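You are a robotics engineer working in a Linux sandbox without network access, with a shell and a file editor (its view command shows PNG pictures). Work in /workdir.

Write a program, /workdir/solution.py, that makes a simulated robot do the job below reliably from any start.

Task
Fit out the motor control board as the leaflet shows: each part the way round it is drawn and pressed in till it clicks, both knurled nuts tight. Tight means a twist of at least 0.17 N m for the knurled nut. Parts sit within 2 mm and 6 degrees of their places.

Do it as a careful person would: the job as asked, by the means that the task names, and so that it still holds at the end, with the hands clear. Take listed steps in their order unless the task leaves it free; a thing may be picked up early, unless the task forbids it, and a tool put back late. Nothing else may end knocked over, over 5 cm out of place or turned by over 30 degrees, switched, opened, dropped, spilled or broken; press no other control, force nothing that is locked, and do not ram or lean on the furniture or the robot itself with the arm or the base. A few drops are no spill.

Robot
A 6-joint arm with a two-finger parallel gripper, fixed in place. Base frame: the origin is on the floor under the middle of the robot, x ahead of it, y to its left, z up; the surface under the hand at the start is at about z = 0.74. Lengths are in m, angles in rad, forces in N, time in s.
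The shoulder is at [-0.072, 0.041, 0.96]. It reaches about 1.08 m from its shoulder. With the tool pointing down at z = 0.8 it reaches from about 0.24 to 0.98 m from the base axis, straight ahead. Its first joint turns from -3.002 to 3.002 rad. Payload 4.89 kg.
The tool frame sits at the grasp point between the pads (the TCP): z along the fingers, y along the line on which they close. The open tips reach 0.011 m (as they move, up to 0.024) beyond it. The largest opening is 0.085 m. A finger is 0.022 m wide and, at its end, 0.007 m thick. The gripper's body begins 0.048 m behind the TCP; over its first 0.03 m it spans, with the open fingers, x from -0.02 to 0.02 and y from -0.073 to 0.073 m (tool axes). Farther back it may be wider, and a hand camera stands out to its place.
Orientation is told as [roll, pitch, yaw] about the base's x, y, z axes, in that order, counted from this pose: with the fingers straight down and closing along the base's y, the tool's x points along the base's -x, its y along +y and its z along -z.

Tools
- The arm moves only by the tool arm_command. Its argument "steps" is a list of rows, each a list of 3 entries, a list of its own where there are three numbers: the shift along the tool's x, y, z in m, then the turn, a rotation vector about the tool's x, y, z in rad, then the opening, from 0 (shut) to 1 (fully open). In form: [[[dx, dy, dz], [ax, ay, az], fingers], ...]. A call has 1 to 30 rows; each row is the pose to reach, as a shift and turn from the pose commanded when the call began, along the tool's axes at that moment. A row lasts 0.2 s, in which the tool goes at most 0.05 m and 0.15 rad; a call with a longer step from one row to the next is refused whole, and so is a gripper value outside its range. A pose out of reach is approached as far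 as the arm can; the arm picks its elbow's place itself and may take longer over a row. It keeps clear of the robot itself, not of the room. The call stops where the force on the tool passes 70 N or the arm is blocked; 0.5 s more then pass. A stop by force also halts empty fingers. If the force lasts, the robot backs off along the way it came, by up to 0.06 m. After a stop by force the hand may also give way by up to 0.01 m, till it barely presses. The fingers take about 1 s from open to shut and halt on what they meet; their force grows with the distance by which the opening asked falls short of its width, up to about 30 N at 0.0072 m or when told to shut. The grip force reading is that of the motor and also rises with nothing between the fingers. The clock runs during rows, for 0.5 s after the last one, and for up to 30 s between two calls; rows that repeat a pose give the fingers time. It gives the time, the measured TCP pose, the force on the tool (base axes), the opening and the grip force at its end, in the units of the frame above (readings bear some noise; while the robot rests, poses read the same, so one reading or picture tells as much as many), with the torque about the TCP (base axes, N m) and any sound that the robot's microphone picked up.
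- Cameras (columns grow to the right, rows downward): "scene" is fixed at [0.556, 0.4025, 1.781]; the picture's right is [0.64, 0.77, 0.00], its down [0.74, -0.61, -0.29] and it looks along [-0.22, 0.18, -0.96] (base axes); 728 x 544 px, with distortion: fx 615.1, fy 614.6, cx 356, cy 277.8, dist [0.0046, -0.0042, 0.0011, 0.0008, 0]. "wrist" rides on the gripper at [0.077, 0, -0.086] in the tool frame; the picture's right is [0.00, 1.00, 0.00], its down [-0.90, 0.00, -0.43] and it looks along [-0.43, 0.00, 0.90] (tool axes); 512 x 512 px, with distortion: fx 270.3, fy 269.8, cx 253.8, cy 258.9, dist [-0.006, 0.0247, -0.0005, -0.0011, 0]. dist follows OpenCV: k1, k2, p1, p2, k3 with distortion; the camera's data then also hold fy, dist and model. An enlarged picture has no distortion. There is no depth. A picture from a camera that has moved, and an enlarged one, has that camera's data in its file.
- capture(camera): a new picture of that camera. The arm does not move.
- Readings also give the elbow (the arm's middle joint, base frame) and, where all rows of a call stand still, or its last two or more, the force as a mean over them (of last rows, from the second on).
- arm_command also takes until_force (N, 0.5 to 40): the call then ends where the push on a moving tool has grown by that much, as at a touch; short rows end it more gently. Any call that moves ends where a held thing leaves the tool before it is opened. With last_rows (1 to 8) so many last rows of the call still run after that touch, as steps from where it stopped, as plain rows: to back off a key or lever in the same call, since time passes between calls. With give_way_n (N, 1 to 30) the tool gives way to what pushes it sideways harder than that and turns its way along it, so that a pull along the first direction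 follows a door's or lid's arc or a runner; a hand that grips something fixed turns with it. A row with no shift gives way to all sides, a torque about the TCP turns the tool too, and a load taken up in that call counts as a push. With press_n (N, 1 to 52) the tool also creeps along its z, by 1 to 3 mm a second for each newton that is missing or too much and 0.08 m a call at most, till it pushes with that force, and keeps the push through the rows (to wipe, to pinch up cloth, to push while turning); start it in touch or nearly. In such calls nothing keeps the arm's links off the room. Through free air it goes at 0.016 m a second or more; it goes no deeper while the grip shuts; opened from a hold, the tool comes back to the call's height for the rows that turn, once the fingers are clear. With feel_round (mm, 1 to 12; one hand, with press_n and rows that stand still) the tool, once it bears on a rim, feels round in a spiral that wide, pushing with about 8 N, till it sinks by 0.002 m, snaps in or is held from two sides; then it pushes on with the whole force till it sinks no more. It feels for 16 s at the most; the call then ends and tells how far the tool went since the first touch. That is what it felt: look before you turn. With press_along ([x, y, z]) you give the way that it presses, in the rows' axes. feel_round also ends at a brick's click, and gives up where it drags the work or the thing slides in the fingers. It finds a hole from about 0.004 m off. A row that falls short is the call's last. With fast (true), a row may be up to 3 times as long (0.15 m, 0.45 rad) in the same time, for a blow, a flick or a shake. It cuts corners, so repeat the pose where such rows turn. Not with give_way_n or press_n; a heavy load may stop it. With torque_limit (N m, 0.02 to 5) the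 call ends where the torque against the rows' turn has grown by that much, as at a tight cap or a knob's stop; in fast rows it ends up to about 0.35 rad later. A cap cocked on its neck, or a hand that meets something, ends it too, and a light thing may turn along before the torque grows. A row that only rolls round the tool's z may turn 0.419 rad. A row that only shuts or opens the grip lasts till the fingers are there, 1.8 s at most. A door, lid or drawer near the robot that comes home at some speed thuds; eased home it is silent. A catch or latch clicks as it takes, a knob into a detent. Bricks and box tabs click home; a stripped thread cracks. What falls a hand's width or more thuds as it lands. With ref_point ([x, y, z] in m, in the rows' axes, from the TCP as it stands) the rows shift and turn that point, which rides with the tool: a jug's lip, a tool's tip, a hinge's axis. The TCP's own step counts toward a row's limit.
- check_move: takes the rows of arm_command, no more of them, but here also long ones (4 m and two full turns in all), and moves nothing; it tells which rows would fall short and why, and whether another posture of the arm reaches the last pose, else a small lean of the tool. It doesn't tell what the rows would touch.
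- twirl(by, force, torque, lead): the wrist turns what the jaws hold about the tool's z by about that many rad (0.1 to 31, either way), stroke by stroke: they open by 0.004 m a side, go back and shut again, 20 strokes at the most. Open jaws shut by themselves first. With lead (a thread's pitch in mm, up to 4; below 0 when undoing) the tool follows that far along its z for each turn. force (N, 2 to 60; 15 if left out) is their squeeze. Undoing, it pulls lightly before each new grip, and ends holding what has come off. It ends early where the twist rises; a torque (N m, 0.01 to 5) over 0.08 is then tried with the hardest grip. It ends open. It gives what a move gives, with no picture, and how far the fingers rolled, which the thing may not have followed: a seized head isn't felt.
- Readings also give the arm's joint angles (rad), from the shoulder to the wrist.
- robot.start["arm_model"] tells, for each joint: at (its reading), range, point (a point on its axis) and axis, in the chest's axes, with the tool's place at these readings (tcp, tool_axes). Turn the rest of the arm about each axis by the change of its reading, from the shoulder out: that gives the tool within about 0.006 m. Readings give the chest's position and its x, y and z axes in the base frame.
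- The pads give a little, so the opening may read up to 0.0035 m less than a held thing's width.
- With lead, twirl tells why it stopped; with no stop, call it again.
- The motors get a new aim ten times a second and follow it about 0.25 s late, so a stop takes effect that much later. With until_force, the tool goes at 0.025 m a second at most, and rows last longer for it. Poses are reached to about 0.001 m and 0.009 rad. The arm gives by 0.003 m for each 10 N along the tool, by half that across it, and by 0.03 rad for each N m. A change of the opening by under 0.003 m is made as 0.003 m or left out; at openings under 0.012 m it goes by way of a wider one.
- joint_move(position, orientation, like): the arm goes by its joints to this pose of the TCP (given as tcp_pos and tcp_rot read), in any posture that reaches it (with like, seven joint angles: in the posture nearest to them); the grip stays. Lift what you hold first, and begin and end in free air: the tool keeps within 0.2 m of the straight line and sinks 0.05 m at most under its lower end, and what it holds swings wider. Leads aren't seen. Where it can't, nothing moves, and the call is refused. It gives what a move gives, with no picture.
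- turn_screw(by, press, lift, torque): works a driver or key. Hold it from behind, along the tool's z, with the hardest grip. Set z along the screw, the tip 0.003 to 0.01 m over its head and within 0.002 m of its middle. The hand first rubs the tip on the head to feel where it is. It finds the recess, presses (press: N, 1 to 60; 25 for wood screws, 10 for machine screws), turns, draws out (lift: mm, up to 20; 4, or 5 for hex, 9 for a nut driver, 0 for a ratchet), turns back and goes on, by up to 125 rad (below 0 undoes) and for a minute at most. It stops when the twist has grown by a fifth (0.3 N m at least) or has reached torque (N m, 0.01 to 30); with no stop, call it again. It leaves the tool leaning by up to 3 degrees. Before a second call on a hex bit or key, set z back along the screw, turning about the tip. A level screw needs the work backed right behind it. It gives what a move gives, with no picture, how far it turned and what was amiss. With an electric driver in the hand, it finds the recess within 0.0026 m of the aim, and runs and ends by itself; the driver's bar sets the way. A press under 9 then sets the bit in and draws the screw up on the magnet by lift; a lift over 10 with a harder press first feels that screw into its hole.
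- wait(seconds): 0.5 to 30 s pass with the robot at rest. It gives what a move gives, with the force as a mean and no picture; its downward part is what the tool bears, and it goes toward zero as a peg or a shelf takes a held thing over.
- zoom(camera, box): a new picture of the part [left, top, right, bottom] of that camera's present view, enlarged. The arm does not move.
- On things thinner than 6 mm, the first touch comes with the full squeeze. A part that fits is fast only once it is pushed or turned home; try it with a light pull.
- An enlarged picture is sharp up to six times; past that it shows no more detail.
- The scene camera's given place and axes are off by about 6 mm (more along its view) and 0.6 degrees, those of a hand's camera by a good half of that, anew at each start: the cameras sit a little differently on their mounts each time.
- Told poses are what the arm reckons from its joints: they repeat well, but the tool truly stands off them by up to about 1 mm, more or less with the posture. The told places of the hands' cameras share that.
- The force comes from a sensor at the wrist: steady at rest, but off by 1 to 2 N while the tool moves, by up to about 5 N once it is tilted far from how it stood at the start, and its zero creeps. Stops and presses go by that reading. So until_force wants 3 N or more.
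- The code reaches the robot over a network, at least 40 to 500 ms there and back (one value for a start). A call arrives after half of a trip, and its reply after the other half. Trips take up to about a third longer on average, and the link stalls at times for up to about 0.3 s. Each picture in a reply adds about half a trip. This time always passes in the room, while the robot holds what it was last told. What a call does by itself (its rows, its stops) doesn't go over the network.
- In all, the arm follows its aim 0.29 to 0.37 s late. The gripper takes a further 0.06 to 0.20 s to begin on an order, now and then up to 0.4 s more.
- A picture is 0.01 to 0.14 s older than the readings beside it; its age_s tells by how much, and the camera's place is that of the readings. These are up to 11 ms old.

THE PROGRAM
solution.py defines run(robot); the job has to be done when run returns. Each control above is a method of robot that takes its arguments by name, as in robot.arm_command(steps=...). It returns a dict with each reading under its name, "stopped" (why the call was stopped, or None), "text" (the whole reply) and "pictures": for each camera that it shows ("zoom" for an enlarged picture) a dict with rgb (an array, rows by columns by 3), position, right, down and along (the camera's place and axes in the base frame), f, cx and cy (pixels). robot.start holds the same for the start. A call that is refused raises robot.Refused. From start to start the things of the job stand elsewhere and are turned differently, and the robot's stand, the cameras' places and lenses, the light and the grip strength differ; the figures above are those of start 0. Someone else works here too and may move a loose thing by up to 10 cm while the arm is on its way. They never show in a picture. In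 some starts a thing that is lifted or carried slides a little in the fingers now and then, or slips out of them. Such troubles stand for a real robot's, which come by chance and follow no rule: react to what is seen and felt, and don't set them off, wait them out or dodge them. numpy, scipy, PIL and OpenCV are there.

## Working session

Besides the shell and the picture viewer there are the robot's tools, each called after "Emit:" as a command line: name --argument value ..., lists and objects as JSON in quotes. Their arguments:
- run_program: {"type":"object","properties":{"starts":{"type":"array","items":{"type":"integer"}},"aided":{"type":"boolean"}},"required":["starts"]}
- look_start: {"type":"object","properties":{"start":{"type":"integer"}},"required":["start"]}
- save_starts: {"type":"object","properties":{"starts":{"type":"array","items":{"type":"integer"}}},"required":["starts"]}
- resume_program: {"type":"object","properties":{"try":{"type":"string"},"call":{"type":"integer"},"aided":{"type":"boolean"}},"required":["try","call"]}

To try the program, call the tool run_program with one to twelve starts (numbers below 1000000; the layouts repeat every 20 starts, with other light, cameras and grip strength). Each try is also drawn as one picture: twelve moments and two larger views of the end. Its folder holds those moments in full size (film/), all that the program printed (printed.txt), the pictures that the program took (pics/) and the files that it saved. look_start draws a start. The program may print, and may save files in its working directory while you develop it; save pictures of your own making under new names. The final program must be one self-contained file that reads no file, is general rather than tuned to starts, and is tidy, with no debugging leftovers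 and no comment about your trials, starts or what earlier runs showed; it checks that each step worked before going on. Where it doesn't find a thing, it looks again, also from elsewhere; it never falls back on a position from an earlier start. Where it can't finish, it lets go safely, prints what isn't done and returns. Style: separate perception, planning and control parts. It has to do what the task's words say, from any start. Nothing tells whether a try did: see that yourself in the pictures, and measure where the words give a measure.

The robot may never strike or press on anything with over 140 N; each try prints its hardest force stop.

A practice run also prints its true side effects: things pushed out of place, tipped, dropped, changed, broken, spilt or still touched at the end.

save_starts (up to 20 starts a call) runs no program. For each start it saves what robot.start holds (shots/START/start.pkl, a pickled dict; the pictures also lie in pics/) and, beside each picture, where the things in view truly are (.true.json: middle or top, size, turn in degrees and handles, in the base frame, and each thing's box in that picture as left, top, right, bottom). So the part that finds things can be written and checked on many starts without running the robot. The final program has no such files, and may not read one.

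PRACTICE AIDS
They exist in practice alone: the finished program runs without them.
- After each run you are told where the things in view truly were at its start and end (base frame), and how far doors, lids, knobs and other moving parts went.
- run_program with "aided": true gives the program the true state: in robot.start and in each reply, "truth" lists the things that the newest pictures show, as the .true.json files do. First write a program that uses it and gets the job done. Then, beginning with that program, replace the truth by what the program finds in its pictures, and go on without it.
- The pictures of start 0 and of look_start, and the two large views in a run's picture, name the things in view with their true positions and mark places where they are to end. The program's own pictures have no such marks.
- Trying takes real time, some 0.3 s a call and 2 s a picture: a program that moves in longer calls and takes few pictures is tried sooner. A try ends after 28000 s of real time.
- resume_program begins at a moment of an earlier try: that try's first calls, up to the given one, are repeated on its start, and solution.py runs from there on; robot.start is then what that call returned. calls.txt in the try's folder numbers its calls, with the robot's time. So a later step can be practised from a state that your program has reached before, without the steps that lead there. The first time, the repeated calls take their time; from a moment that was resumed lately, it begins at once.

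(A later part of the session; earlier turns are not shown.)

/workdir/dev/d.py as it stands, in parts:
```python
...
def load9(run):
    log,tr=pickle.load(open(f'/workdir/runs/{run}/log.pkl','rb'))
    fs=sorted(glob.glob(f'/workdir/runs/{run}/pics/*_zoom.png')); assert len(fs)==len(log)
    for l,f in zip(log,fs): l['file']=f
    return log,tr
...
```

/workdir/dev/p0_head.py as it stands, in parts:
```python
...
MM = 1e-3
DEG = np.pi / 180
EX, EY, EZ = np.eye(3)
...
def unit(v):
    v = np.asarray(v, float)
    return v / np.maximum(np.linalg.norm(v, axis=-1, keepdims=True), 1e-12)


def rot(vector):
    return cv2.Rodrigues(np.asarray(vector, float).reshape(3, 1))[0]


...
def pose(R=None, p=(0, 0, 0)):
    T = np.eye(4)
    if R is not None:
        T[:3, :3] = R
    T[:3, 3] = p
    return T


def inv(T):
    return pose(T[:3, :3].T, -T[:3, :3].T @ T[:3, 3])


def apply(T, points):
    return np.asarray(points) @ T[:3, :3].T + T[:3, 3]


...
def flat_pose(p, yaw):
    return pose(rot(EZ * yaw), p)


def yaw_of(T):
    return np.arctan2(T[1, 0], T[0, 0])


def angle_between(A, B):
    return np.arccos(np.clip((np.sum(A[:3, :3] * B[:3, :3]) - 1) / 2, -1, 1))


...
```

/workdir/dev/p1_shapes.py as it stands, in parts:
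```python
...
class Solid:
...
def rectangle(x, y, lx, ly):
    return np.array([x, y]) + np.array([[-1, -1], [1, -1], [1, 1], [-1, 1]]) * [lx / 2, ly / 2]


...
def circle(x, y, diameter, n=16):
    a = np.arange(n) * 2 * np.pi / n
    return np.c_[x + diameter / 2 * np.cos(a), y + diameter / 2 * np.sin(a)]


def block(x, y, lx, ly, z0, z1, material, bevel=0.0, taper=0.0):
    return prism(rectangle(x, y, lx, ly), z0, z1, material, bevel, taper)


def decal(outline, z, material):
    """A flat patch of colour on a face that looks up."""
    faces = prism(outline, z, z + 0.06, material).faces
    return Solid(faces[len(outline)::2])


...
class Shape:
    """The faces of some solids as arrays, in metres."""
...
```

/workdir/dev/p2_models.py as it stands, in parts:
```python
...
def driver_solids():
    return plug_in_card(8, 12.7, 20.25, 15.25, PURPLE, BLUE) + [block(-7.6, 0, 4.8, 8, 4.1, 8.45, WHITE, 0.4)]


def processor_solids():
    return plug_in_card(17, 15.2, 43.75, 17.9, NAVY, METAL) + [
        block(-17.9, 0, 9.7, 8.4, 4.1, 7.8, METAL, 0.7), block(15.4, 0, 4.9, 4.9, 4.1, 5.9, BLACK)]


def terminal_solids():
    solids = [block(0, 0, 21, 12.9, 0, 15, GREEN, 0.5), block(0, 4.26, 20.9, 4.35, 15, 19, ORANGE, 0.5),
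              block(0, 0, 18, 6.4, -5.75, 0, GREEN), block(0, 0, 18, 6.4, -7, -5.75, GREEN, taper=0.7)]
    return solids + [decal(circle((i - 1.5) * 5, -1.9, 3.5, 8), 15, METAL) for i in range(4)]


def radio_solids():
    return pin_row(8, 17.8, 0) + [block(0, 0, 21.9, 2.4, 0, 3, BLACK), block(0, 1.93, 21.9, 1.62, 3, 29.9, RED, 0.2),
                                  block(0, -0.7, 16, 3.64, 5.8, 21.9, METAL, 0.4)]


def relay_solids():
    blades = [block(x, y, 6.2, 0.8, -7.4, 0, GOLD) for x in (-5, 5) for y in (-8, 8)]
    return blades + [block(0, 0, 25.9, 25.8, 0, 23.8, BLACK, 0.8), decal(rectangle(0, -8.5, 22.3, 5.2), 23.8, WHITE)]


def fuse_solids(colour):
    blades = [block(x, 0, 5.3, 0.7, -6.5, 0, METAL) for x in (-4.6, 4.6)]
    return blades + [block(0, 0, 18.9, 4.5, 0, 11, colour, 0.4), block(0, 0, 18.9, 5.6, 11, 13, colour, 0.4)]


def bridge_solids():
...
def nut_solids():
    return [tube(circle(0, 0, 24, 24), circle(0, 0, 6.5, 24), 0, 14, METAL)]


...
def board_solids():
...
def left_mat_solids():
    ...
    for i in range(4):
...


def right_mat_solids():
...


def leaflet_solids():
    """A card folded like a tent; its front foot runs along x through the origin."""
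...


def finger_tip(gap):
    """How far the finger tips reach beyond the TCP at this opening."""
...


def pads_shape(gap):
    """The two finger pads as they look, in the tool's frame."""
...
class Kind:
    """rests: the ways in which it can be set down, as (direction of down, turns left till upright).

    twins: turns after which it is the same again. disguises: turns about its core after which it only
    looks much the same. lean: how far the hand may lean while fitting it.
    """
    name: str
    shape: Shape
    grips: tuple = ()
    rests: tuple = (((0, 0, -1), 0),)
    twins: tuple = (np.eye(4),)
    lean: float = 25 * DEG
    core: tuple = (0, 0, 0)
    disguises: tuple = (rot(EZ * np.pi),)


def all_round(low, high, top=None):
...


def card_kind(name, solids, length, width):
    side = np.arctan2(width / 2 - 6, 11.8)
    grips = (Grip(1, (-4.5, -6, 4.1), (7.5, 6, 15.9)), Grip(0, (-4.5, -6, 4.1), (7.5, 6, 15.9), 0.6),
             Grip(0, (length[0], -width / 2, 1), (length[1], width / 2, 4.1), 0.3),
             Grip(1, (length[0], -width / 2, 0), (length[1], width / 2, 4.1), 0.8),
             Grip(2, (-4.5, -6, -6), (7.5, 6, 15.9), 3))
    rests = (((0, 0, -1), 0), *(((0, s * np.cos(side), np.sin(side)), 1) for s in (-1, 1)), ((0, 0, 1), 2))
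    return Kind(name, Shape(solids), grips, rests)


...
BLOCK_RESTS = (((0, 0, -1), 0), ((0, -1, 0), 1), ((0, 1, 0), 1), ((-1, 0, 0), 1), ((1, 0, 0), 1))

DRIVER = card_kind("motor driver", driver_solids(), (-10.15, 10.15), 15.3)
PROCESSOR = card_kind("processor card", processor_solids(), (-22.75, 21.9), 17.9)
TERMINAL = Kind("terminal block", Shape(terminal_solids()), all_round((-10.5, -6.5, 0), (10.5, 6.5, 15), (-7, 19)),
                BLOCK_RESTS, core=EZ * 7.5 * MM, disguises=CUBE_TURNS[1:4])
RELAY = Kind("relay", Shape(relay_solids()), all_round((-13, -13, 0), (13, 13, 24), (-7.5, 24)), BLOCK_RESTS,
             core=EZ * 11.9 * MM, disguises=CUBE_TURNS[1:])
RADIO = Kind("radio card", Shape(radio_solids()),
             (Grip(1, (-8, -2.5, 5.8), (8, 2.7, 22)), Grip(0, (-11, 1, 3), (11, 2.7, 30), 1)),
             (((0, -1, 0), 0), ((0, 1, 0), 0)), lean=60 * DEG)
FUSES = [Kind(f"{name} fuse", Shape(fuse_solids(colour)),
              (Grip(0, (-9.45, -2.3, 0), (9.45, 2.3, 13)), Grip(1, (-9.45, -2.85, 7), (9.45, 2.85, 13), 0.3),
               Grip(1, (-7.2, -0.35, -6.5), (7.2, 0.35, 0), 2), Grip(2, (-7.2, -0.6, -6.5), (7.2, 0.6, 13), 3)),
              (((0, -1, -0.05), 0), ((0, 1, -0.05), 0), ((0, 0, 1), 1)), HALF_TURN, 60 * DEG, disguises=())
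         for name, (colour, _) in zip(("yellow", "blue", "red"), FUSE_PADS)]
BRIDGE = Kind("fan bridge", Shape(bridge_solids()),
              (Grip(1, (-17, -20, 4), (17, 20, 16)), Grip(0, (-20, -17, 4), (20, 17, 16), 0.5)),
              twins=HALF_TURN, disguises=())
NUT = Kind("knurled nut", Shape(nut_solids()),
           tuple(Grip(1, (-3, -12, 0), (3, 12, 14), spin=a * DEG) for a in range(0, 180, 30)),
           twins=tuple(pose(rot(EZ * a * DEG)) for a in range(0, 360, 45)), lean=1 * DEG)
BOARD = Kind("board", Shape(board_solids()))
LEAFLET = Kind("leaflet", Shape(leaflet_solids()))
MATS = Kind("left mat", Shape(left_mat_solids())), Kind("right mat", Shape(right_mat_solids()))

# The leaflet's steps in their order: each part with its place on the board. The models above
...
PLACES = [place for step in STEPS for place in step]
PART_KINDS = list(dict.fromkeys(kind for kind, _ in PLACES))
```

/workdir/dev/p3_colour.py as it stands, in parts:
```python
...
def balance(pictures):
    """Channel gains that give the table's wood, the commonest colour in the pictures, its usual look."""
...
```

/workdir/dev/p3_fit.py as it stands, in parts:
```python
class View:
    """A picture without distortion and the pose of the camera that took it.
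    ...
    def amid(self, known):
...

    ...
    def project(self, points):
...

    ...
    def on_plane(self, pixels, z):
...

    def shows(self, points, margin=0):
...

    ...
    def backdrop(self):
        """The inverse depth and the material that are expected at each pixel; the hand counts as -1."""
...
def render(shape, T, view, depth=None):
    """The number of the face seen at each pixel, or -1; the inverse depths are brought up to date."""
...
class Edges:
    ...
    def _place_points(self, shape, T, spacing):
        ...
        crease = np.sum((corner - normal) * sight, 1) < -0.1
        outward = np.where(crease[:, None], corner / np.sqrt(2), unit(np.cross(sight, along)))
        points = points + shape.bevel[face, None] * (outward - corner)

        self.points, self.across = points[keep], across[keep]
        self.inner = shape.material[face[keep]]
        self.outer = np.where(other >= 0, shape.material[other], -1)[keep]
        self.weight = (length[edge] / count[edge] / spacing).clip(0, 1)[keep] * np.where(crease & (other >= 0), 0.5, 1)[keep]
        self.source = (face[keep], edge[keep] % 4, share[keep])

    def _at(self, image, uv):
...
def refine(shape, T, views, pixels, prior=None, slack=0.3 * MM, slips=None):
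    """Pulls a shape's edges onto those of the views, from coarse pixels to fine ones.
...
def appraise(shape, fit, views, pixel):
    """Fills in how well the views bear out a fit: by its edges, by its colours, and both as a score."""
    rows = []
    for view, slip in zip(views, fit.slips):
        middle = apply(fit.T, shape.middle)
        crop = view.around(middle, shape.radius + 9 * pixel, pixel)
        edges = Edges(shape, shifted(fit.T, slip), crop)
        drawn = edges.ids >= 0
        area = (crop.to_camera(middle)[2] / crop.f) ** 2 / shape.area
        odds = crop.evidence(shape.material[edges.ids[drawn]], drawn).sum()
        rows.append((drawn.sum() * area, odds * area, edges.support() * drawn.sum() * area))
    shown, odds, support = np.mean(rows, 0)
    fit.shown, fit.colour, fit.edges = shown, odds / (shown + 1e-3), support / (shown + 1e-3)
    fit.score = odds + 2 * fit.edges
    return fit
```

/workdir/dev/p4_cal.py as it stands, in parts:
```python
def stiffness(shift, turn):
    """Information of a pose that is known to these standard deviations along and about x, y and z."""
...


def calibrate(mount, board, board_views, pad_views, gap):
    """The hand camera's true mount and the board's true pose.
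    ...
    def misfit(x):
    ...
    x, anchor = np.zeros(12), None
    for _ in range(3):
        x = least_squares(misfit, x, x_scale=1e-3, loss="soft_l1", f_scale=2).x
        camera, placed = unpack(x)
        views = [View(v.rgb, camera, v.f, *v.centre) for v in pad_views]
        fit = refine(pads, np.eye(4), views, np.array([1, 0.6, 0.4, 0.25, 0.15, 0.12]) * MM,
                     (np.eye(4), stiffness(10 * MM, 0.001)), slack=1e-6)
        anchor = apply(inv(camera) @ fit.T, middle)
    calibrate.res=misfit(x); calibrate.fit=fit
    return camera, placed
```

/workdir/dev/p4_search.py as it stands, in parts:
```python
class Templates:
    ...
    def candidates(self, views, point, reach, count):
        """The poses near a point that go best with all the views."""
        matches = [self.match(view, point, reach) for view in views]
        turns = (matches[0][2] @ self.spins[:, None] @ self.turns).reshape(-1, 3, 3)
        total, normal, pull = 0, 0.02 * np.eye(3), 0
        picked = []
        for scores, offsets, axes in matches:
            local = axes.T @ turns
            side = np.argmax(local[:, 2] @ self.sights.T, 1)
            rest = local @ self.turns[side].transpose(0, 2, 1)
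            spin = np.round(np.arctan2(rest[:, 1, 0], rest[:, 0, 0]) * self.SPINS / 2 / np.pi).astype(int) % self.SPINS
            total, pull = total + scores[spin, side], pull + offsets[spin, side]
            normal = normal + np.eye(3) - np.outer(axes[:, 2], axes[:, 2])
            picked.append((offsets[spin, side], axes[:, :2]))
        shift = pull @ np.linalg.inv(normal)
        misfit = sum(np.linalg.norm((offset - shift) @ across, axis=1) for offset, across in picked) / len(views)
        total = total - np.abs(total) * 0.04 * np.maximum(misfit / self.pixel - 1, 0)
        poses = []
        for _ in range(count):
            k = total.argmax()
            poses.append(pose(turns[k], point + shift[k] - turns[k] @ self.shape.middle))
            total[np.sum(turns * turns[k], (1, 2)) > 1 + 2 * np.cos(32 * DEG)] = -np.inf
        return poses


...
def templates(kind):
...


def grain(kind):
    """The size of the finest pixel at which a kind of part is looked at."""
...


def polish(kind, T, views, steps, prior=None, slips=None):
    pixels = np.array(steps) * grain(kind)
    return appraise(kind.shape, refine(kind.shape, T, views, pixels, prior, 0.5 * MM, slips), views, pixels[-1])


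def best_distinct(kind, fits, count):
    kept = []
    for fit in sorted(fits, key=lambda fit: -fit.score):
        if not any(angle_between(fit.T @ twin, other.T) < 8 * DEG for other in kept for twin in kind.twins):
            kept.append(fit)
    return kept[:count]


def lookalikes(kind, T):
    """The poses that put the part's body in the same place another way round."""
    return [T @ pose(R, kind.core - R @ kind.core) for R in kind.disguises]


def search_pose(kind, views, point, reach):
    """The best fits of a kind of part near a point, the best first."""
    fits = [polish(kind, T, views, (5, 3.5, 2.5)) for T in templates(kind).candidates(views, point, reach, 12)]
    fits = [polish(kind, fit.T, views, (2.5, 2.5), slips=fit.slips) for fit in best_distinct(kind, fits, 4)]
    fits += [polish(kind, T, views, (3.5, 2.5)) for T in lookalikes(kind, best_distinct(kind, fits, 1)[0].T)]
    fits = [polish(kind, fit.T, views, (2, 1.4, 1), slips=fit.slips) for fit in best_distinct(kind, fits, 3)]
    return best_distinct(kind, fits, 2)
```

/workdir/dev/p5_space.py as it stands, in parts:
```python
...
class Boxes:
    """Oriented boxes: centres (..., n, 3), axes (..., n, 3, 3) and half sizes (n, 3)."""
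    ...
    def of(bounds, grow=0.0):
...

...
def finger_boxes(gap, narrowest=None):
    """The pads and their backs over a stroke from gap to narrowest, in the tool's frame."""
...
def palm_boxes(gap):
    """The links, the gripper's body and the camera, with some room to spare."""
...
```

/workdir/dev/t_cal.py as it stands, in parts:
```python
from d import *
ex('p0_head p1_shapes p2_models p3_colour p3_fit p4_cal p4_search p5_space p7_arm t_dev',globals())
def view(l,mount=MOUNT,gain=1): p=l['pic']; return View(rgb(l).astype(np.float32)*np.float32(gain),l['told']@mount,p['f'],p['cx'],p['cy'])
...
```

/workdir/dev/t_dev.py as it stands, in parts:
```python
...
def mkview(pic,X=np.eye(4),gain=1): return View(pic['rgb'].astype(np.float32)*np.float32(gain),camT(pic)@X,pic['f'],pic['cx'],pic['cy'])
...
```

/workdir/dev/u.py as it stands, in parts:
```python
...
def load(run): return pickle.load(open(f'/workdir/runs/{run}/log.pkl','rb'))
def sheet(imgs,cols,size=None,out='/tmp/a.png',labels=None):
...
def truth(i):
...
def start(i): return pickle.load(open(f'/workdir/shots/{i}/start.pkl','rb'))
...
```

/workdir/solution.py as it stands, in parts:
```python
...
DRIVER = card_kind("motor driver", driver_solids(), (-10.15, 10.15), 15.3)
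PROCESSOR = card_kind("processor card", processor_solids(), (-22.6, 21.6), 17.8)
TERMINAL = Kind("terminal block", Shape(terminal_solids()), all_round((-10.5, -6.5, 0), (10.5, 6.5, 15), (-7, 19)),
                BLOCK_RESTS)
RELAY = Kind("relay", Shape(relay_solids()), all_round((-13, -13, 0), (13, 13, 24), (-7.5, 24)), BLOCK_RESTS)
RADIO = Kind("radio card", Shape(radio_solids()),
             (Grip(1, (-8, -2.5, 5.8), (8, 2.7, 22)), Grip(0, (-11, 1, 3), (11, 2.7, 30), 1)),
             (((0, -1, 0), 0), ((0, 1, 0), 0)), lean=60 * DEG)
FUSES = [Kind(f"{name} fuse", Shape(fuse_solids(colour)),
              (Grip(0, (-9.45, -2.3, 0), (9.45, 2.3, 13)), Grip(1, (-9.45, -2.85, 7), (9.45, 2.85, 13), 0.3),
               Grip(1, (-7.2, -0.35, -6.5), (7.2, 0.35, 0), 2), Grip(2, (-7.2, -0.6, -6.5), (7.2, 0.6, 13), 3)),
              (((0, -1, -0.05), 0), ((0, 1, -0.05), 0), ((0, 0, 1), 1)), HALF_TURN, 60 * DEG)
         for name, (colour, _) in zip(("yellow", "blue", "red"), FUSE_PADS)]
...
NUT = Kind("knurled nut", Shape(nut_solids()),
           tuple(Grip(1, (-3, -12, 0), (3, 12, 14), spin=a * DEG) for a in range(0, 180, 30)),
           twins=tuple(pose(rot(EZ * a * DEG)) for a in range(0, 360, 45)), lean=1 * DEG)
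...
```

View /tmp/a.png

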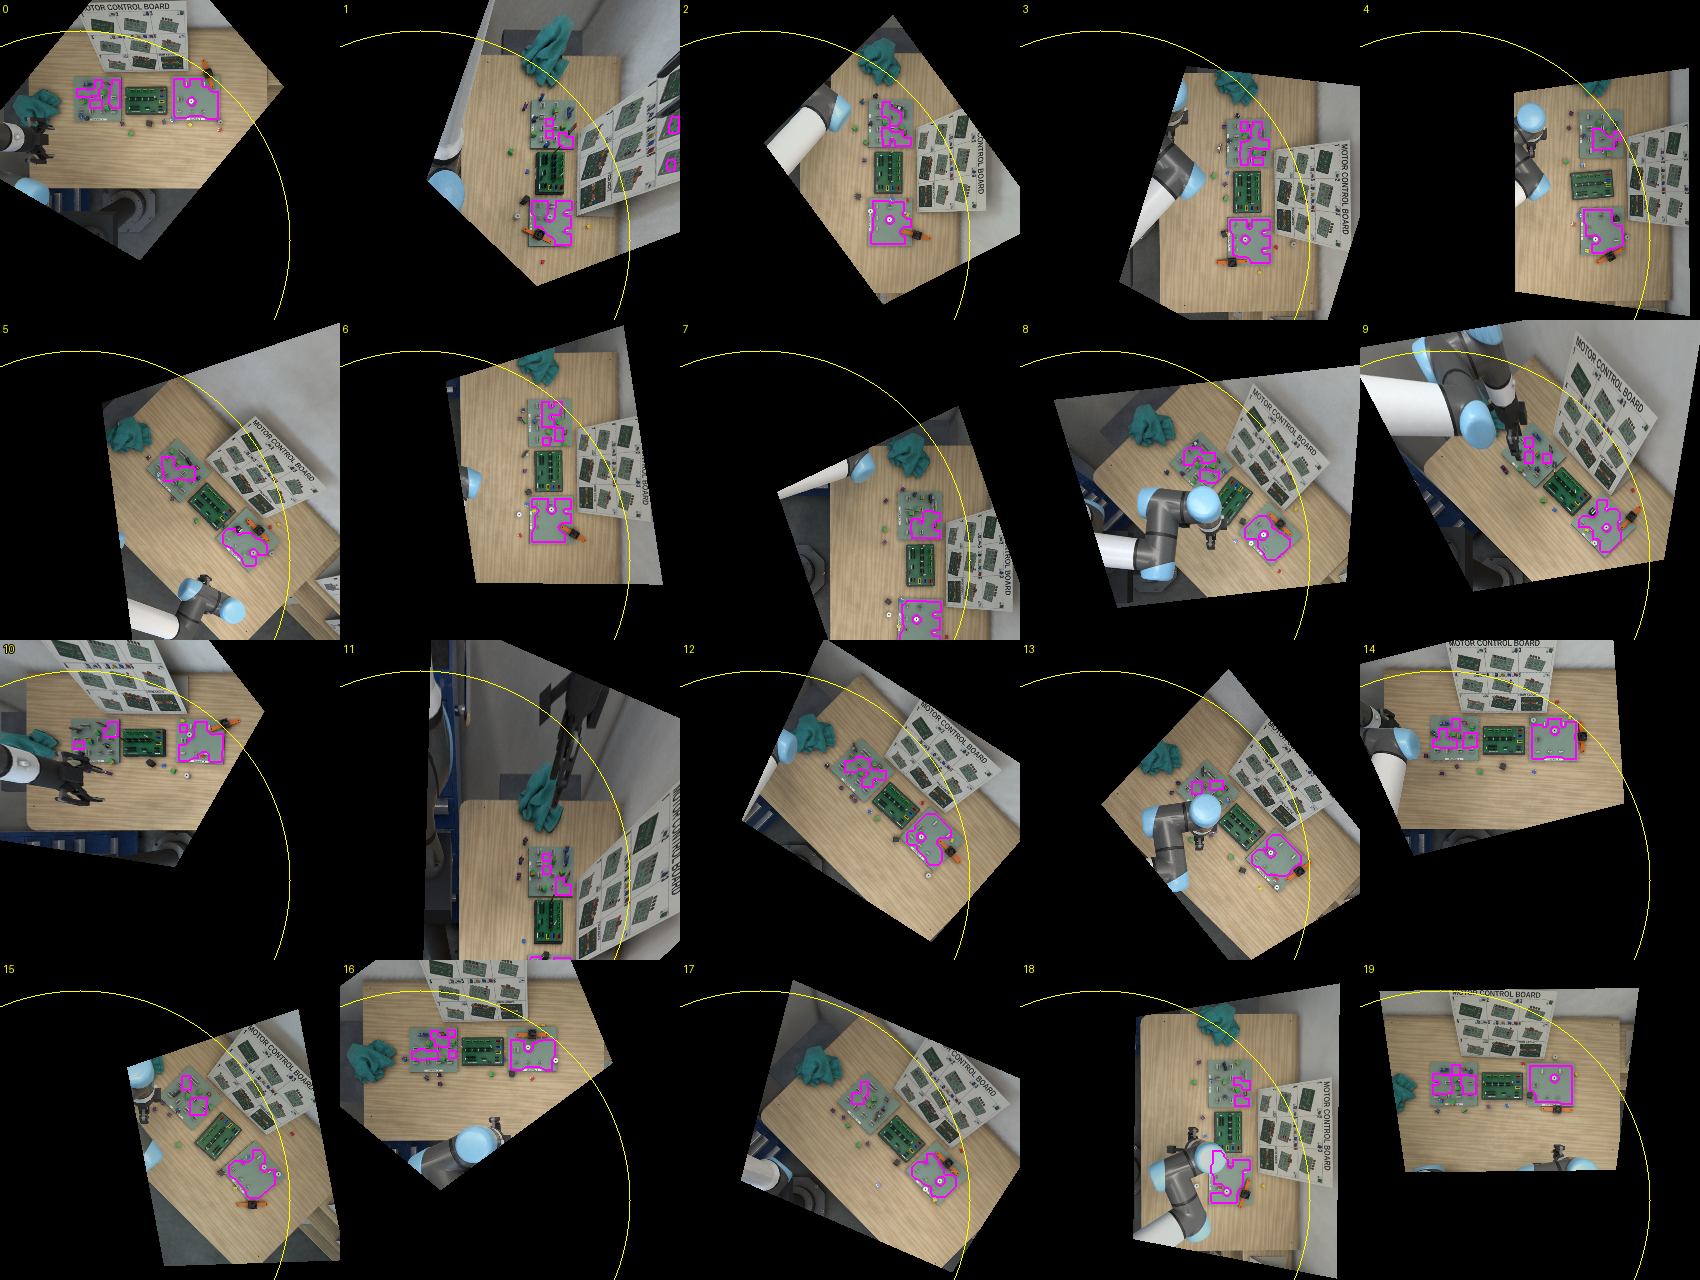

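```bash
cd /workdir/dev; python3 - <<'E'
s=open('p2_models.py').read()
s=s.replace('''    twins: turns after which it is the same again. disguises: turns about its core after which it only
    looks much the same. lean: how far the hand may lean while fitting it.
    """
    name: str
    shape: Shape
''','''    twins: turns after which it is the same again. disguises: turns about its core after which it only
    looks much the same. lean: how far the hand may lean while fitting it. telltale: colours that give it away.
    """
    name: str
    shape: Shape
    telltale: tuple = ()
''')
s=s.replace("def card_kind(name, solids, length, width):","def card_kind(name, solids, telltale, length, width):").replace("Kind(name, Shape(solids), grips, rests)","Kind(name, Shape(solids), telltale, grips, rests)")
s=s.replace("driver_solids(), (-10.15","driver_solids(), (PURPLE, BLUE), (-10.15").replace("processor_solids(), (-22.75","processor_solids(), (NAVY,), (-22.75")
s=s.replace('''Shape(terminal_solids()), all_round((-10.5, -6.5, 0), (10.5, 6.5, 15), (-7, 19)),
                BLOCK_RESTS, core''','''Shape(terminal_solids()), (GREEN,),
                all_round((-10.5, -6.5, 0), (10.5, 6.5, 15), (-7, 19)), BLOCK_RESTS, core''')
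s=s.replace("Shape(relay_solids()), all","Shape(relay_solids()), (BLACK,), all").replace("Shape(radio_solids()),\n","Shape(radio_solids()), (RED,),\n")
s=s.replace("Shape(fuse_solids(colour)),\n","Shape(fuse_solids(colour)), (colour,),\n").replace("HALF_TURN, 60 * DEG, disguises=())","HALF_TURN, 60 * DEG,\n              EZ * 6.5 * MM, (rot(EX * np.pi),))")
s=s.replace("Shape(bridge_solids()),\n","Shape(bridge_solids()), (ORANGE, BLACK),\n").replace("Shape(nut_solids()),\n","Shape(nut_solids()), (METAL,),\n")
s=s.replace('''BOARD = Kind("board", Shape(board_solids()))
LEAFLET = Kind("leaflet", Shape(leaflet_solids()))
MATS = Kind("left mat", Shape(left_mat_solids())), Kind("right mat", Shape(right_mat_solids()))
''','''BOARD = Kind("board", Shape(board_solids()), (PCB, BLACK))
MATS = [Kind(f"{side} mat", Shape(solids), (MAT,), disguises=[rot(EZ * k * np.pi / 2) for k in (1, 2, 3)])
        for side, solids in (("left", left_mat_solids()), ("right", right_mat_solids()))]
LEAFLET = Kind("leaflet", Shape(leaflet_solids()), (CARD, WOOD), disguises=())
LEAFLET_FOOT = Shape([decal(rectangle(0, 0, 520, 44), 0, WOOD), decal(rectangle(0, 18, 420, 36), 1, CARD)])
''')
open('p2_models.py','w').write(s)
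s=open('p3_fit.py').read()
s=s.replace("    fit.score = odds + 2 * fit.edges\n","    fit.score = odds + 4 * fit.edges\n")
open('p3_fit.py','w').write(s)
s=open('p4_search.py').read()
s=s.replace('''        poses = []
        for _ in range(count):''','''        best, poses = total.max() * self.pixel ** 2, []
        for _ in range(count):''').replace("        return poses\n","        return best, poses\n").replace('"""The poses near a point that go best with all the views."""','"""The best score near a point, and the poses there that go best with all the views."""')
a=s.index('def polish')
s=s[:a]+'''def polish(kind, T, views, steps, prior=None, slips=None):
    pixels = np.array(steps) * grain(kind)
    return appraise(kind.shape, refine(kind.shape, T, views, pixels, prior, 0.5 * MM, slips), views, pixels[-1])


def lookalikes(kind, T):
    """The poses that put the part's body in the same place another way round."""
    return [T @ pose(R, kind.core - R @ kind.core) for R in kind.disguises]


def best_pose(kind, poses, views, floor):
    """The best fit that these rough poses of a part lead to, none of it under the floor."""
    def best(fits, count):
        kept = []
        for fit in sorted(fits, key=lambda fit: sunk(fit) / (3 * MM) - fit.score):
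            if not any(angle_between(fit.T @ twin, other.T) < 8 * DEG for other in kept for twin in kind.twins):
                kept.append(fit)
        return kept[:count]

    def sunk(fit):
        return max(floor - 1.5 * MM - apply(fit.T, kind.shape.corners)[:, 2].min(), 0)

    fits = [polish(kind, T, views, (5, 3.5, 2.5)) for T in poses]
    fits = [polish(kind, fit.T, views, (2.5, 2.5), slips=fit.slips) for fit in best(fits, 4)]
    fits += [polish(kind, T, views, (3.5, 2.5)) for T in lookalikes(kind, best(fits, 1)[0].T)]
    return best([polish(kind, fit.T, views, (2, 1.4, 1), slips=fit.slips) for fit in best(fits, 3)], 1)[0]


def convincing(fit):
    return fit.edges > 0.62 and fit.colour > 0.6 and fit.shown > 0.15


def identify(kinds, views, point, floor, reach=14 * MM):
    """Which of these kinds of part lies near the point, and its fit; None if none does."""
    rough = sorted(((*templates(kind).candidates(views, point, reach, 12), kind) for kind in kinds), key=lambda r: -r[0])
    found = [(kind, best_pose(kind, poses, views, floor)) for score, poses, kind in rough[:3] if score > 0.55 * rough[0][0]]
    found = [(kind, fit) for kind, fit in found if convincing(fit)]
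    return max(found, key=lambda r: r[1].colour * r[1].shown * r[0].shape.area * r[1].edges ** 2, default=None)
'''
open('p4_search.py','w').write(s)
s=open('p4_cal.py').read()
s=s.replace("    calibrate.res=misfit(x); calibrate.fit=fit\n","")
open('p4_cal.py','w').write(s)
s=open('p3_fit.py').read()
s=s.replace("        self.source = (face[keep], edge[keep] % 4, share[keep])\n","")
open('p3_fit.py','w').write(s)
E
cat > p4_map.py <<'E'


@dataclass(eq=False)
class Thing:
    kind: Kind
    T: np.ndarray
    doubt: float = 0.0

    @property
    def middle(self):
        return apply(self.T, self.kind.shape.middle)


class World:
    """What has been seen so far. seated maps the number of a place on the board to the part's pose on the board."""

    def __init__(self):
        self.table = TABLE_HEIGHT
        self.fixtures, self.loose, self.seated = {}, [], {}
        self.clutter = Boxes.of([])

    @property
    def board(self):
        return self.fixtures[BOARD]

    def things(self):
        mounted = [Thing(PLACES[n][0], self.board.T @ T) for n, T in self.seated.items()]
        return list(self.fixtures.values()) + mounted + self.loose

    def known(self, *without):
        return [(thing.kind.shape, thing.T) for thing in self.things() if thing not in without]

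    def missing(self):
        """The kinds of which a part has yet to be found."""
        seen = [thing.kind for thing in self.things()]
        return [kind for kind in PART_KINDS if seen.count(kind) < sum(k is kind for k, _ in PLACES)]


class TableMap:
    """A grid on the table, and what some views from above show in each of its cells."""
    PITCH = 4 * MM

    def __init__(self, views, centre, reach, table):
        self.views, self.table = views, table
        steps = np.arange(-reach, reach, self.PITCH)
        self.points = np.stack([*np.meshgrid(centre[0] + steps, centre[1] + steps), np.full((len(steps),) * 2, table + 0.01)], -1)
        self.pixels = [view.project(self.points).astype(np.float32) for view in views]
        self.weights = [(view.shows(self.points, 2) * unit(view.eye - self.points)[..., 2] ** 12).astype(np.float32)
                        for view in views]
        self.seen = np.sum(self.weights, 0) > 0
        self.expect([])

    def expect(self, known):
        self.views = [view.amid(known) for view in self.views]

    def gather(self, image_of, blur=1.5 * MM, over_leaflet=True):
        """The mean over the views of an image made from each."""
        total, weights = 0, 1e-9
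        for view, uv, weight in zip(self.views, self.pixels, self.weights):
            sigma = blur * view.f / (view.eye[2] - self.table)
            material = view.backdrop[1]
            clear = material >= 0
            if not over_leaflet:
                clear &= cv2.dilate((material == CARD).astype(np.uint8), np.ones((9, 9), np.uint8)) == 0
            layers = cv2.GaussianBlur(np.dstack([image_of(view) * clear, clear]).astype(np.float32), (0, 0), sigma)
            cells = cv2.remap(layers, uv[..., 0], uv[..., 1], cv2.INTER_LINEAR)
            total, weights = total + weight * cells[..., 0], weights + weight * (cells[..., 1] + 0.01)
        return (total / weights).astype(np.float32)

    def peaks(self, image, apart, count):
        """The cells of the highest values, none nearer to another than the given distance."""
        image, cells = image.copy(), []
        for _ in range(count):
            cells.append(np.unravel_index(image.argmax(), image.shape))
            image[self.distance(self.points[cells[-1]]) < apart] = -np.inf
        return cells

    def distance(self, point):
        return np.linalg.norm((self.points - point)[..., :2], axis=-1)

    def scan(self, shape, materials, count, allowed=True):
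        """The likeliest poses of a shape that stands upright on the table."""
        n = 2 * int(np.linalg.norm(shape.corners[:, :2], axis=1).max() / self.PITCH) + 3
        above = View(np.zeros((n, n, 3)), pose(np.diag([1, -1, -1]), 20 * EZ), 20 / self.PITCH, n // 2, n // 2)
        ids = render(shape, np.eye(4), above)[::-1]
        layers = [(self.gather(lambda view: view.evidence(m)), ((ids >= 0) & (shape.material[ids] == m)).astype(np.float32))
                  for m in materials]
        best, heading = np.full(self.seen.shape, -np.inf), np.zeros(self.seen.shape)
        for degrees in range(0, 360, 6):
            turn = cv2.getRotationMatrix2D((n // 2, n // 2), -degrees, 1)
            score = sum(cv2.filter2D(evidence, -1, cv2.warpAffine(layer, turn, (n, n)), borderType=cv2.BORDER_CONSTANT)
                        for evidence, layer in layers)
            heading[score > best] = degrees * DEG
            best = np.maximum(best, score)
        cells = self.peaks(np.where(allowed, best, -np.inf), 0.08, count)
        return [flat_pose([*self.points[cell][:2], self.table], heading[cell]) for cell in cells if best[cell] > 0]

    def find_fixture(self, kind, allowed=True):
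        """The fit of the board, a mat or the leaflet, or None."""
        fits = []
        for rough in self.scan(LEAFLET_FOOT if kind is LEAFLET else kind.shape, kind.telltale, 2, allowed):
            outline = apply(rough, kind.shape.corners[::7] * [1, 1, 0])
            views = sorted(self.views, key=lambda view: -view.shows(outline).mean())[:4]
            views = [view for view in views if view.shows(outline).any()]
            for T in [rough] + lookalikes(kind, rough) if views else ():
                prior = T, stiffness([0.03, 0.03, 0.002], [0.002, 0.002, 0.1])
                fit = refine(kind.shape, T, views, np.array([5, 3.5, 2.5, 1.7, 1.2]) * MM, prior, 1 * MM)
                fits.append(appraise(kind.shape, fit, views, 1.2 * MM))
        fits = [fit for fit in fits if fit.colour > 0.5 and fit.edges > 0.3]
        return max(fits, key=lambda fit: fit.colour + 8 * fit.edges, default=None)

    def strange(self):
        """For each cell, from 0 to 1, how little it looks like what is expected there."""
        return self.gather(lambda view: ANY_COLOUR[view.cells] > view.background, over_leaflet=False)

    def clutter(self):
        """The cells of things too large to be parts, such as a cloth, or what lies beyond the table."""
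        solid = ndimage.binary_opening(self.strange() > 0.6, np.ones((14, 14)))
        return ndimage.binary_propagation(solid, mask=ndimage.binary_dilation(solid, iterations=8) & (self.strange() > 0.6))

    def boxes(self, cells, height):
        """Boxes of this height over the given cells."""
        k, bounds = 5, []
        coarse = ndimage.maximum_filter(cells, k)[k // 2::k, k // 2::k]
        points, half = self.points[k // 2::k, k // 2::k, :2], k * self.PITCH / 2
        for row, line_points in zip(coarse, points):
            for run, in ndimage.find_objects(ndimage.label(row)[0]):
                bounds.append([[*(line_points[run][0] - half), self.table], [*(line_points[run][-1] + half), self.table + height]])
        return Boxes.of(bounds)

    def hint(self, kind, allowed):
        """The point at which a loose part of this kind most seems to lie, or None."""
        if kind is BRIDGE:
            return next((apply(T, kind.shape.middle) for T in self.scan(kind.shape, kind.telltale, 1, allowed)), None)
        heat = self.gather(lambda view: np.max([view.evidence(m) for m in kind.telltale], 0).clip(1) - 1,
                           0.3 * kind.shape.radius, over_leaflet=False) * allowed
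        cell, = self.peaks(heat, 0, 1)
        return self.points[cell] + 3 * MM * EZ if heat[cell] > 0.08 else None
E
sed -i 's/^DOWN = np.diag.*/&\nTABLE_HEIGHT = 0.74/' p0_head.py
sed -i 's/p4_search p5_space/p4_search p4_map p5_space/' t_cal.py
cat > t_map.py <<'E'
import os,sys; os.chdir('/workdir/dev'); sys.path.insert(0,'/workdir/dev'); ARG=sys.argv[1:]; sys.argv=sys.argv[:1]
exec(open('t_boot.py').read())
if ARG[0]=='scene':
  for i in range(int(ARG[1]),20,2):
    t0=time.time(); p=start(i)['pictures']['scene']; g=balance([p['rgb']]); v=mkview(p,gain=g); b=[t for t in truth(i) if 'chassis' in t['name']][0]
    M=TableMap([v],v.on_plane(v.centre,.74),.75,.74); known=[]; out=[]
    for K in (BOARD,*MATS):
        f=M.find_fixture(K)
        if f is None: out.append(None); continue
        known.append((K.shape,f.T)); M.expect(known); e=inv(flat_pose([*b['centre'][:2],.74],b['yaw']*DEG))@f.T
        out.append('%4.0f %4.0f %4.0f° c%.1f e%.2f'%(e[0,3]*1e3,e[1,3]*1e3,yaw_of(e)/DEG,f.colour,f.edges))
    print(i,out,'%.1fs'%(time.time()-t0),flush=True)
E
(OMP_NUM_THREADS=1 python3 t_map.py scene 0 > /tmp/s0.txt &  OMP_NUM_THREADS=1 python3 t_map.py scene 1 > /tmp/s1.txt; wait); cat /tmp/s0.txt /tmp/s1.txt
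```

```text
0 ['  14   11    0° c2.1 e0.80', '-232   21    0° c2.3 e0.83', ' 260   22    0° c2.7 e0.88'] 2.8s
2 ['  -4    1   -0° c2.2 e0.78', '-251   14   -0° c2.5 e0.87', ' 242   11   -0° c2.6 e0.85'] 2.7s
4 ['  11    3    1° c2.1 e0.78', '  76  256  -93° c2.5 e0.82', '  48 -233  -93° c2.5 e0.86'] 2.6s
6 [' -11    4    1° c2.1 e0.75', '-256   13    1° c2.5 e0.87', ' 234   20    1° c2.5 e0.84'] 2.8s
8 ['   1    4   -0° c1.6 e0.55', '  60  230  -98° c2.1 e0.75', ' -10 -256  -98° c2.3 e0.85'] 2.8s
10 ['   2    2   -0° c2.2 e0.78', '-246   14   -0° c2.0 e0.81', ' 281   13   -2° c2.5 e0.86'] 2.9s
12 ['  -1    5    0° c2.2 e0.77', '-247   23   -2° c2.5 e0.85', ' 244    8   -2° c2.5 e0.88'] 2.7s
14 ['   2   10   -0° c2.4 e0.82', '-245   22   -0° c2.5 e0.82', ' 249   19   -0° c2.8 e0.91'] 2.5s
16 ['  -3    5    0° c2.2 e0.76', '-250   15    0° c2.5 e0.81', ' 244   17    0° c2.4 e0.87'] 2.7s
18 ['  -6    2    0° c1.9 e0.67', '-250   13    0° c2.4 e0.90', ' 240   15    0° c2.3 e0.68'] 2.7s
1 ['  -5   15   -1° c2.2 e0.79', '-250   28   -1° c2.0 e0.85', ' 242   20   -1° c2.3 e0.89'] 2.9s
3 ['  -7   -5    1° c2.2 e0.76', '-252    4    1° c2.6 e0.91', ' 240   10    1° c2.5 e0.85'] 2.7s
5 ['   8  -33    0° c2.1 e0.71', '-236  -21   -0° c2.4 e0.89', ' 256  -22    0° c2.3 e0.82'] 2.5s
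7 ['   7    1   -0° c2.2 e0.82', '-244    6   -1° c2.5 e0.87', ' 292   -6   -3° c2.8 e0.89'] 2.6s
9 [' -10    3   -0° c2.2 e0.71', '-259   15   -0° c2.1 e0.74', ' 236   13   -0° c2.6 e0.88'] 2.9s
11 ['  -4    1   -0° c2.3 e0.75', '-254   12   -0° c2.2 e0.83', ' 282    6   -1° c2.7 e0.89'] 2.8s
13 ['  -4   -0    0° c2.2 e0.78', '-249    9    0° c1.7 e0.65', ' 242   12    0° c2.4 e0.83'] 2.8s
15 ['   8   -6    1° c2.1 e0.82', '  63  225  -93° c2.4 e0.87', '  -7 -263  -98° c2.6 e0.87'] 2.5s
17 ['  15  -20   -0° c2.1 e0.77', '-229   -6   -0° c2.4 e0.88', ' 264  -13   -1° c2.2 e0.81'] 2.4s
19 ['  -6  -15   -0° c2.1 e0.76', '-251   -3   -0° c2.4 e0.84', ' 239   -4   -0° c2.7 e0.88'] 2.6s
```

```bash
cd /workdir/dev; cat >> p5_space.py <<'E'


@cache
def hand_shape(gap):
    """The fingers and the front of the gripper, as what they hide from the hand camera."""
    boxes, solids = finger_boxes(gap)[[1, 2, 4, 5]] + palm_boxes(gap)[[1, 4]], []
    g, tip = gap / MM / 2, finger_tip(gap) / MM
    boxes += Boxes.of([np.array([[-14, s * (g - 4), tip - 63], [14, s * (g + 32), tip - 37]]) * MM for s in (-1, 1)])
    for centre, axes, half in zip(boxes.centre / MM, boxes.axes, boxes.half / MM):
        faces = block(0, 0, *(2 * half[:2]), -half[2], half[2], BLACK).faces
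        solids.append(Solid([(q @ axes.T + centre, m, bevel) for q, m, bevel in faces]))
    return Shape(solids)
E
cat >> t_map.py <<'E'
if ARG[0]=='wide':
  data,poses=pickle.load(open('lab.pkl','rb')); KK={k.name:k for k in PART_KINDS}; ims=[]
  for run in RUNS[int(ARG[1])::2]:
    t0=time.time(); L,tr=load9(run); cam,B=CAL[run]; W=[l for l in L if l['tag']=='wide']; g=balance([rgb(l)[:300] for l in W])
    V=[view(l,cam,g) for l in W]
    for v,l in zip(V,W): v.hand=[(hand_shape(.085),l['told']),(pads_shape(.085),l['told'])]
    w=World(); M=TableMap(V,B[:3,3],.65,.74); out=[]
    for K in (BOARD,*MATS,LEAFLET):
        f=M.find_fixture(K,M.distance(B[:3,3])<(.28 if K is LEAFLET else 1))
        if f is None: out.append(None); continue
        w.fixtures[K]=Thing(K,f.T); M.expect(w.known()); e=inv(w.fixtures.get(MATS[0],w.board).T)@f.T
        out.append('%4.0f %4.0f %4.0f° c%.1f e%.2f'%(e[0,3]*1e3,e[1,3]*1e3,yaw_of(e)/DEG,f.colour,f.edges))
    print(run,out,'%.1fs'%(time.time()-t0),flush=True)
    im=np.dstack([M.gather(lambda v:v.rgb[...,k],.5*MM) for k in range(3)]).clip(0,255).astype(np.uint8); c=M.clutter(); im[c^ndimage.binary_erosion(c)]=(255,0,255)
    im=cv2.resize(im,None,fx=2,fy=2); allowed=~ndimage.binary_dilation(c,iterations=2); rest=[(KK[v[0]],v[1]) for k,v in poses.items() if k[0]==run]; msg=[]
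    for K in (BRIDGE,PROCESSOR,TERMINAL,DRIVER,RELAY,*FUSES,RADIO,NUT):
      for n in range(sum(k is K for k,_ in PLACES)):
        p=M.hint(K,allowed)
        if p is None: msg.append(K.name+' None'); continue
        k,T=min(rest,key=lambda r:np.linalg.norm(apply(r[1],r[0].shape.middle)-p),default=(K,np.eye(4))); d=np.linalg.norm(apply(T,k.shape.middle)-p)
        cv2.circle(im,tuple(((p-M.points[0,0])[:2]/.002).astype(int).tolist()),10,(255,255,0) if d<.02 else (255,0,0),1)
        if d<.025: rest=[r for r in rest if r[1] is not T]; w.loose.append(Thing(k,T)); M.expect(w.known())
        allowed=allowed&(M.distance(p)>(.008 if d<.025 else .02))
        if K is not NUT and (d>.009 or k is not K): msg.append('%s->%s %.0f'%(K.name,k.name,d*1e3))
    print('  ',msg,[r[0].name for r in rest],'%.1fs'%(time.time()-t0)); ims.append(im[::-1])
    if run==RUNS[0]: ims.append(np.where(V[0].backdrop[1][...,None]<0,V[0].rgb*2+[0,0,60],V[0].rgb).clip(0,255).astype(np.uint8))
  sheet(ims,3,out=f'/tmp/a{ARG[1]}.png')
E
(OMP_NUM_THREADS=1 python3 t_map.py wide 0 > /tmp/s0.txt &  OMP_NUM_THREADS=1 python3 t_map.py wide 1 > /tmp/s1.txt; wait); cat /tmp/s0.txt /tmp/s1.txt
```

```text
009_start0 ['   0    0   -0° c2.3 e0.82', '   0    0    0° c2.5 e0.84', ' 490   -1   -0° c2.7 e0.90', ' 245  136    0° c2.0 e0.99'] 7.4s
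   ['processor card->processor card 12', 'relay->red fuse 287', 'yellow fuse->yellow fuse 12', 'red fuse->red fuse 11', 'radio card->radio card 16'] ['relay'] 15.2s
009_start15 ['   0    0   -0° c2.2 e0.82', '   0    0    0° c2.5 e0.87', ' 490  -47   -5° c2.7 e0.92', ' 192  133    0° c2.1 e0.99'] 7.5s
   ['processor card->blue fuse 5', 'yellow fuse->yellow fuse 10', 'blue fuse->processor card 10', 'red fuse->red fuse 13', 'radio card->radio card 16'] [] 15.4s
009_start19 ['   0    0   -0° c2.2 e0.81', '   0    0   -0° c2.5 e0.83', ' 490   -2   -0° c2.8 e0.90', ' 248  137   -2° c1.9 e0.95'] 8.3s
   ['processor card->processor card 9', 'relay->relay 380', 'blue fuse->blue fuse 11', 'red fuse->red fuse 11', 'radio card->radio card 16'] ['relay'] 15.6s
009_start4 ['   0    0    0° c2.2 e0.80', '   0    0    0° c2.5 e0.84', ' 490    0    0° c2.6 e0.87', ' 223  130    0° c1.1 e0.55'] 7.5s
   ['fan bridge->fan bridge 9', 'processor card->motor driver 304', 'motor driver->blue fuse 7', 'relay->processor card 337', 'blue fuse->processor card 495', 'red fuse->red fuse 11', 'radio card->radio card 321'] ['radio card', 'processor card', 'motor driver'] 13.4s
009_start7 ['   0    0    0° c2.4 e0.88', '   0    0    0° c2.5 e0.84', ' 533   -4   -2° c2.8 e0.89', ' 245  129   -0° c2.0 e0.89'] 8.2s
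   ['processor card->blue fuse 6', 'terminal block->terminal block 10', 'blue fuse->processor card 12', 'red fuse->red fuse 12', 'radio card->radio card 16'] [] 15.7s
009_start12 ['   0    0   -0° c2.3 e0.83', '   0    0    0° c2.6 e0.86', ' 489   -0    0° c2.6 e0.92', ' 238  134    2° c2.1 e0.96'] 7.2s
   ['processor card->blue fuse 12', 'terminal block->terminal block 9', 'relay->processor card 558', 'blue fuse->processor card 10', 'red fuse->red fuse 12', 'radio card->radio card 16'] ['relay'] 14.5s
009_start16 ['   0    0   -0° c2.2 e0.81', '   0    0    0° c2.5 e0.83', ' 490   -1   -0° c2.3 e0.84', None] 7.9s
   ['fan bridge->fan bridge 16', 'processor card->processor card 15', 'motor driver->motor driver 10', 'relay->radio card 437', 'red fuse->red fuse 11', 'radio card->radio card 15'] ['relay'] 15.1s
009_start2 ['   0    0   -0° c2.3 e0.83', '   0    0   -0° c2.5 e0.89', ' 490    0    0° c2.5 e0.81', ' 231  133    1° c1.5 e0.90'] 8.6s
   ['fan bridge->fan bridge 10', 'processor card->blue fuse 7', 'relay->yellow fuse 427', 'blue fuse->processor card 16', 'radio card->radio card 17'] ['relay'] 15.7s
009_start5 ['   0    0   -0° c2.3 e0.80', '   0    0    0° c2.3 e0.85', ' 490    0   -0° c2.2 e0.78', '  47  250  -39° c2.0 e0.39'] 7.9s
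   ['fan bridge->fan bridge 15', 'processor card->motor driver 336', 'relay->relay 508', 'yellow fuse->yellow fuse 12', 'red fuse->red fuse 13', 'radio card->radio card 17'] ['relay', 'processor card'] 14.6s
009_start8 ['   0    0    0° c2.4 e0.85', '   0    0   -0° c2.4 e0.88', ' 491   -2   -0° c2.5 e0.84', ' 250  128   -0° c2.0 e0.97'] 7.9s
   ['fan bridge->fan bridge 15', 'processor card->blue fuse 12', 'motor driver->motor driver 9', 'relay->processor card 280', 'yellow fuse->relay 279', 'blue fuse->processor card 7', 'red fuse->red fuse 12', 'radio card->radio card 17'] ['relay'] 15.0s
```

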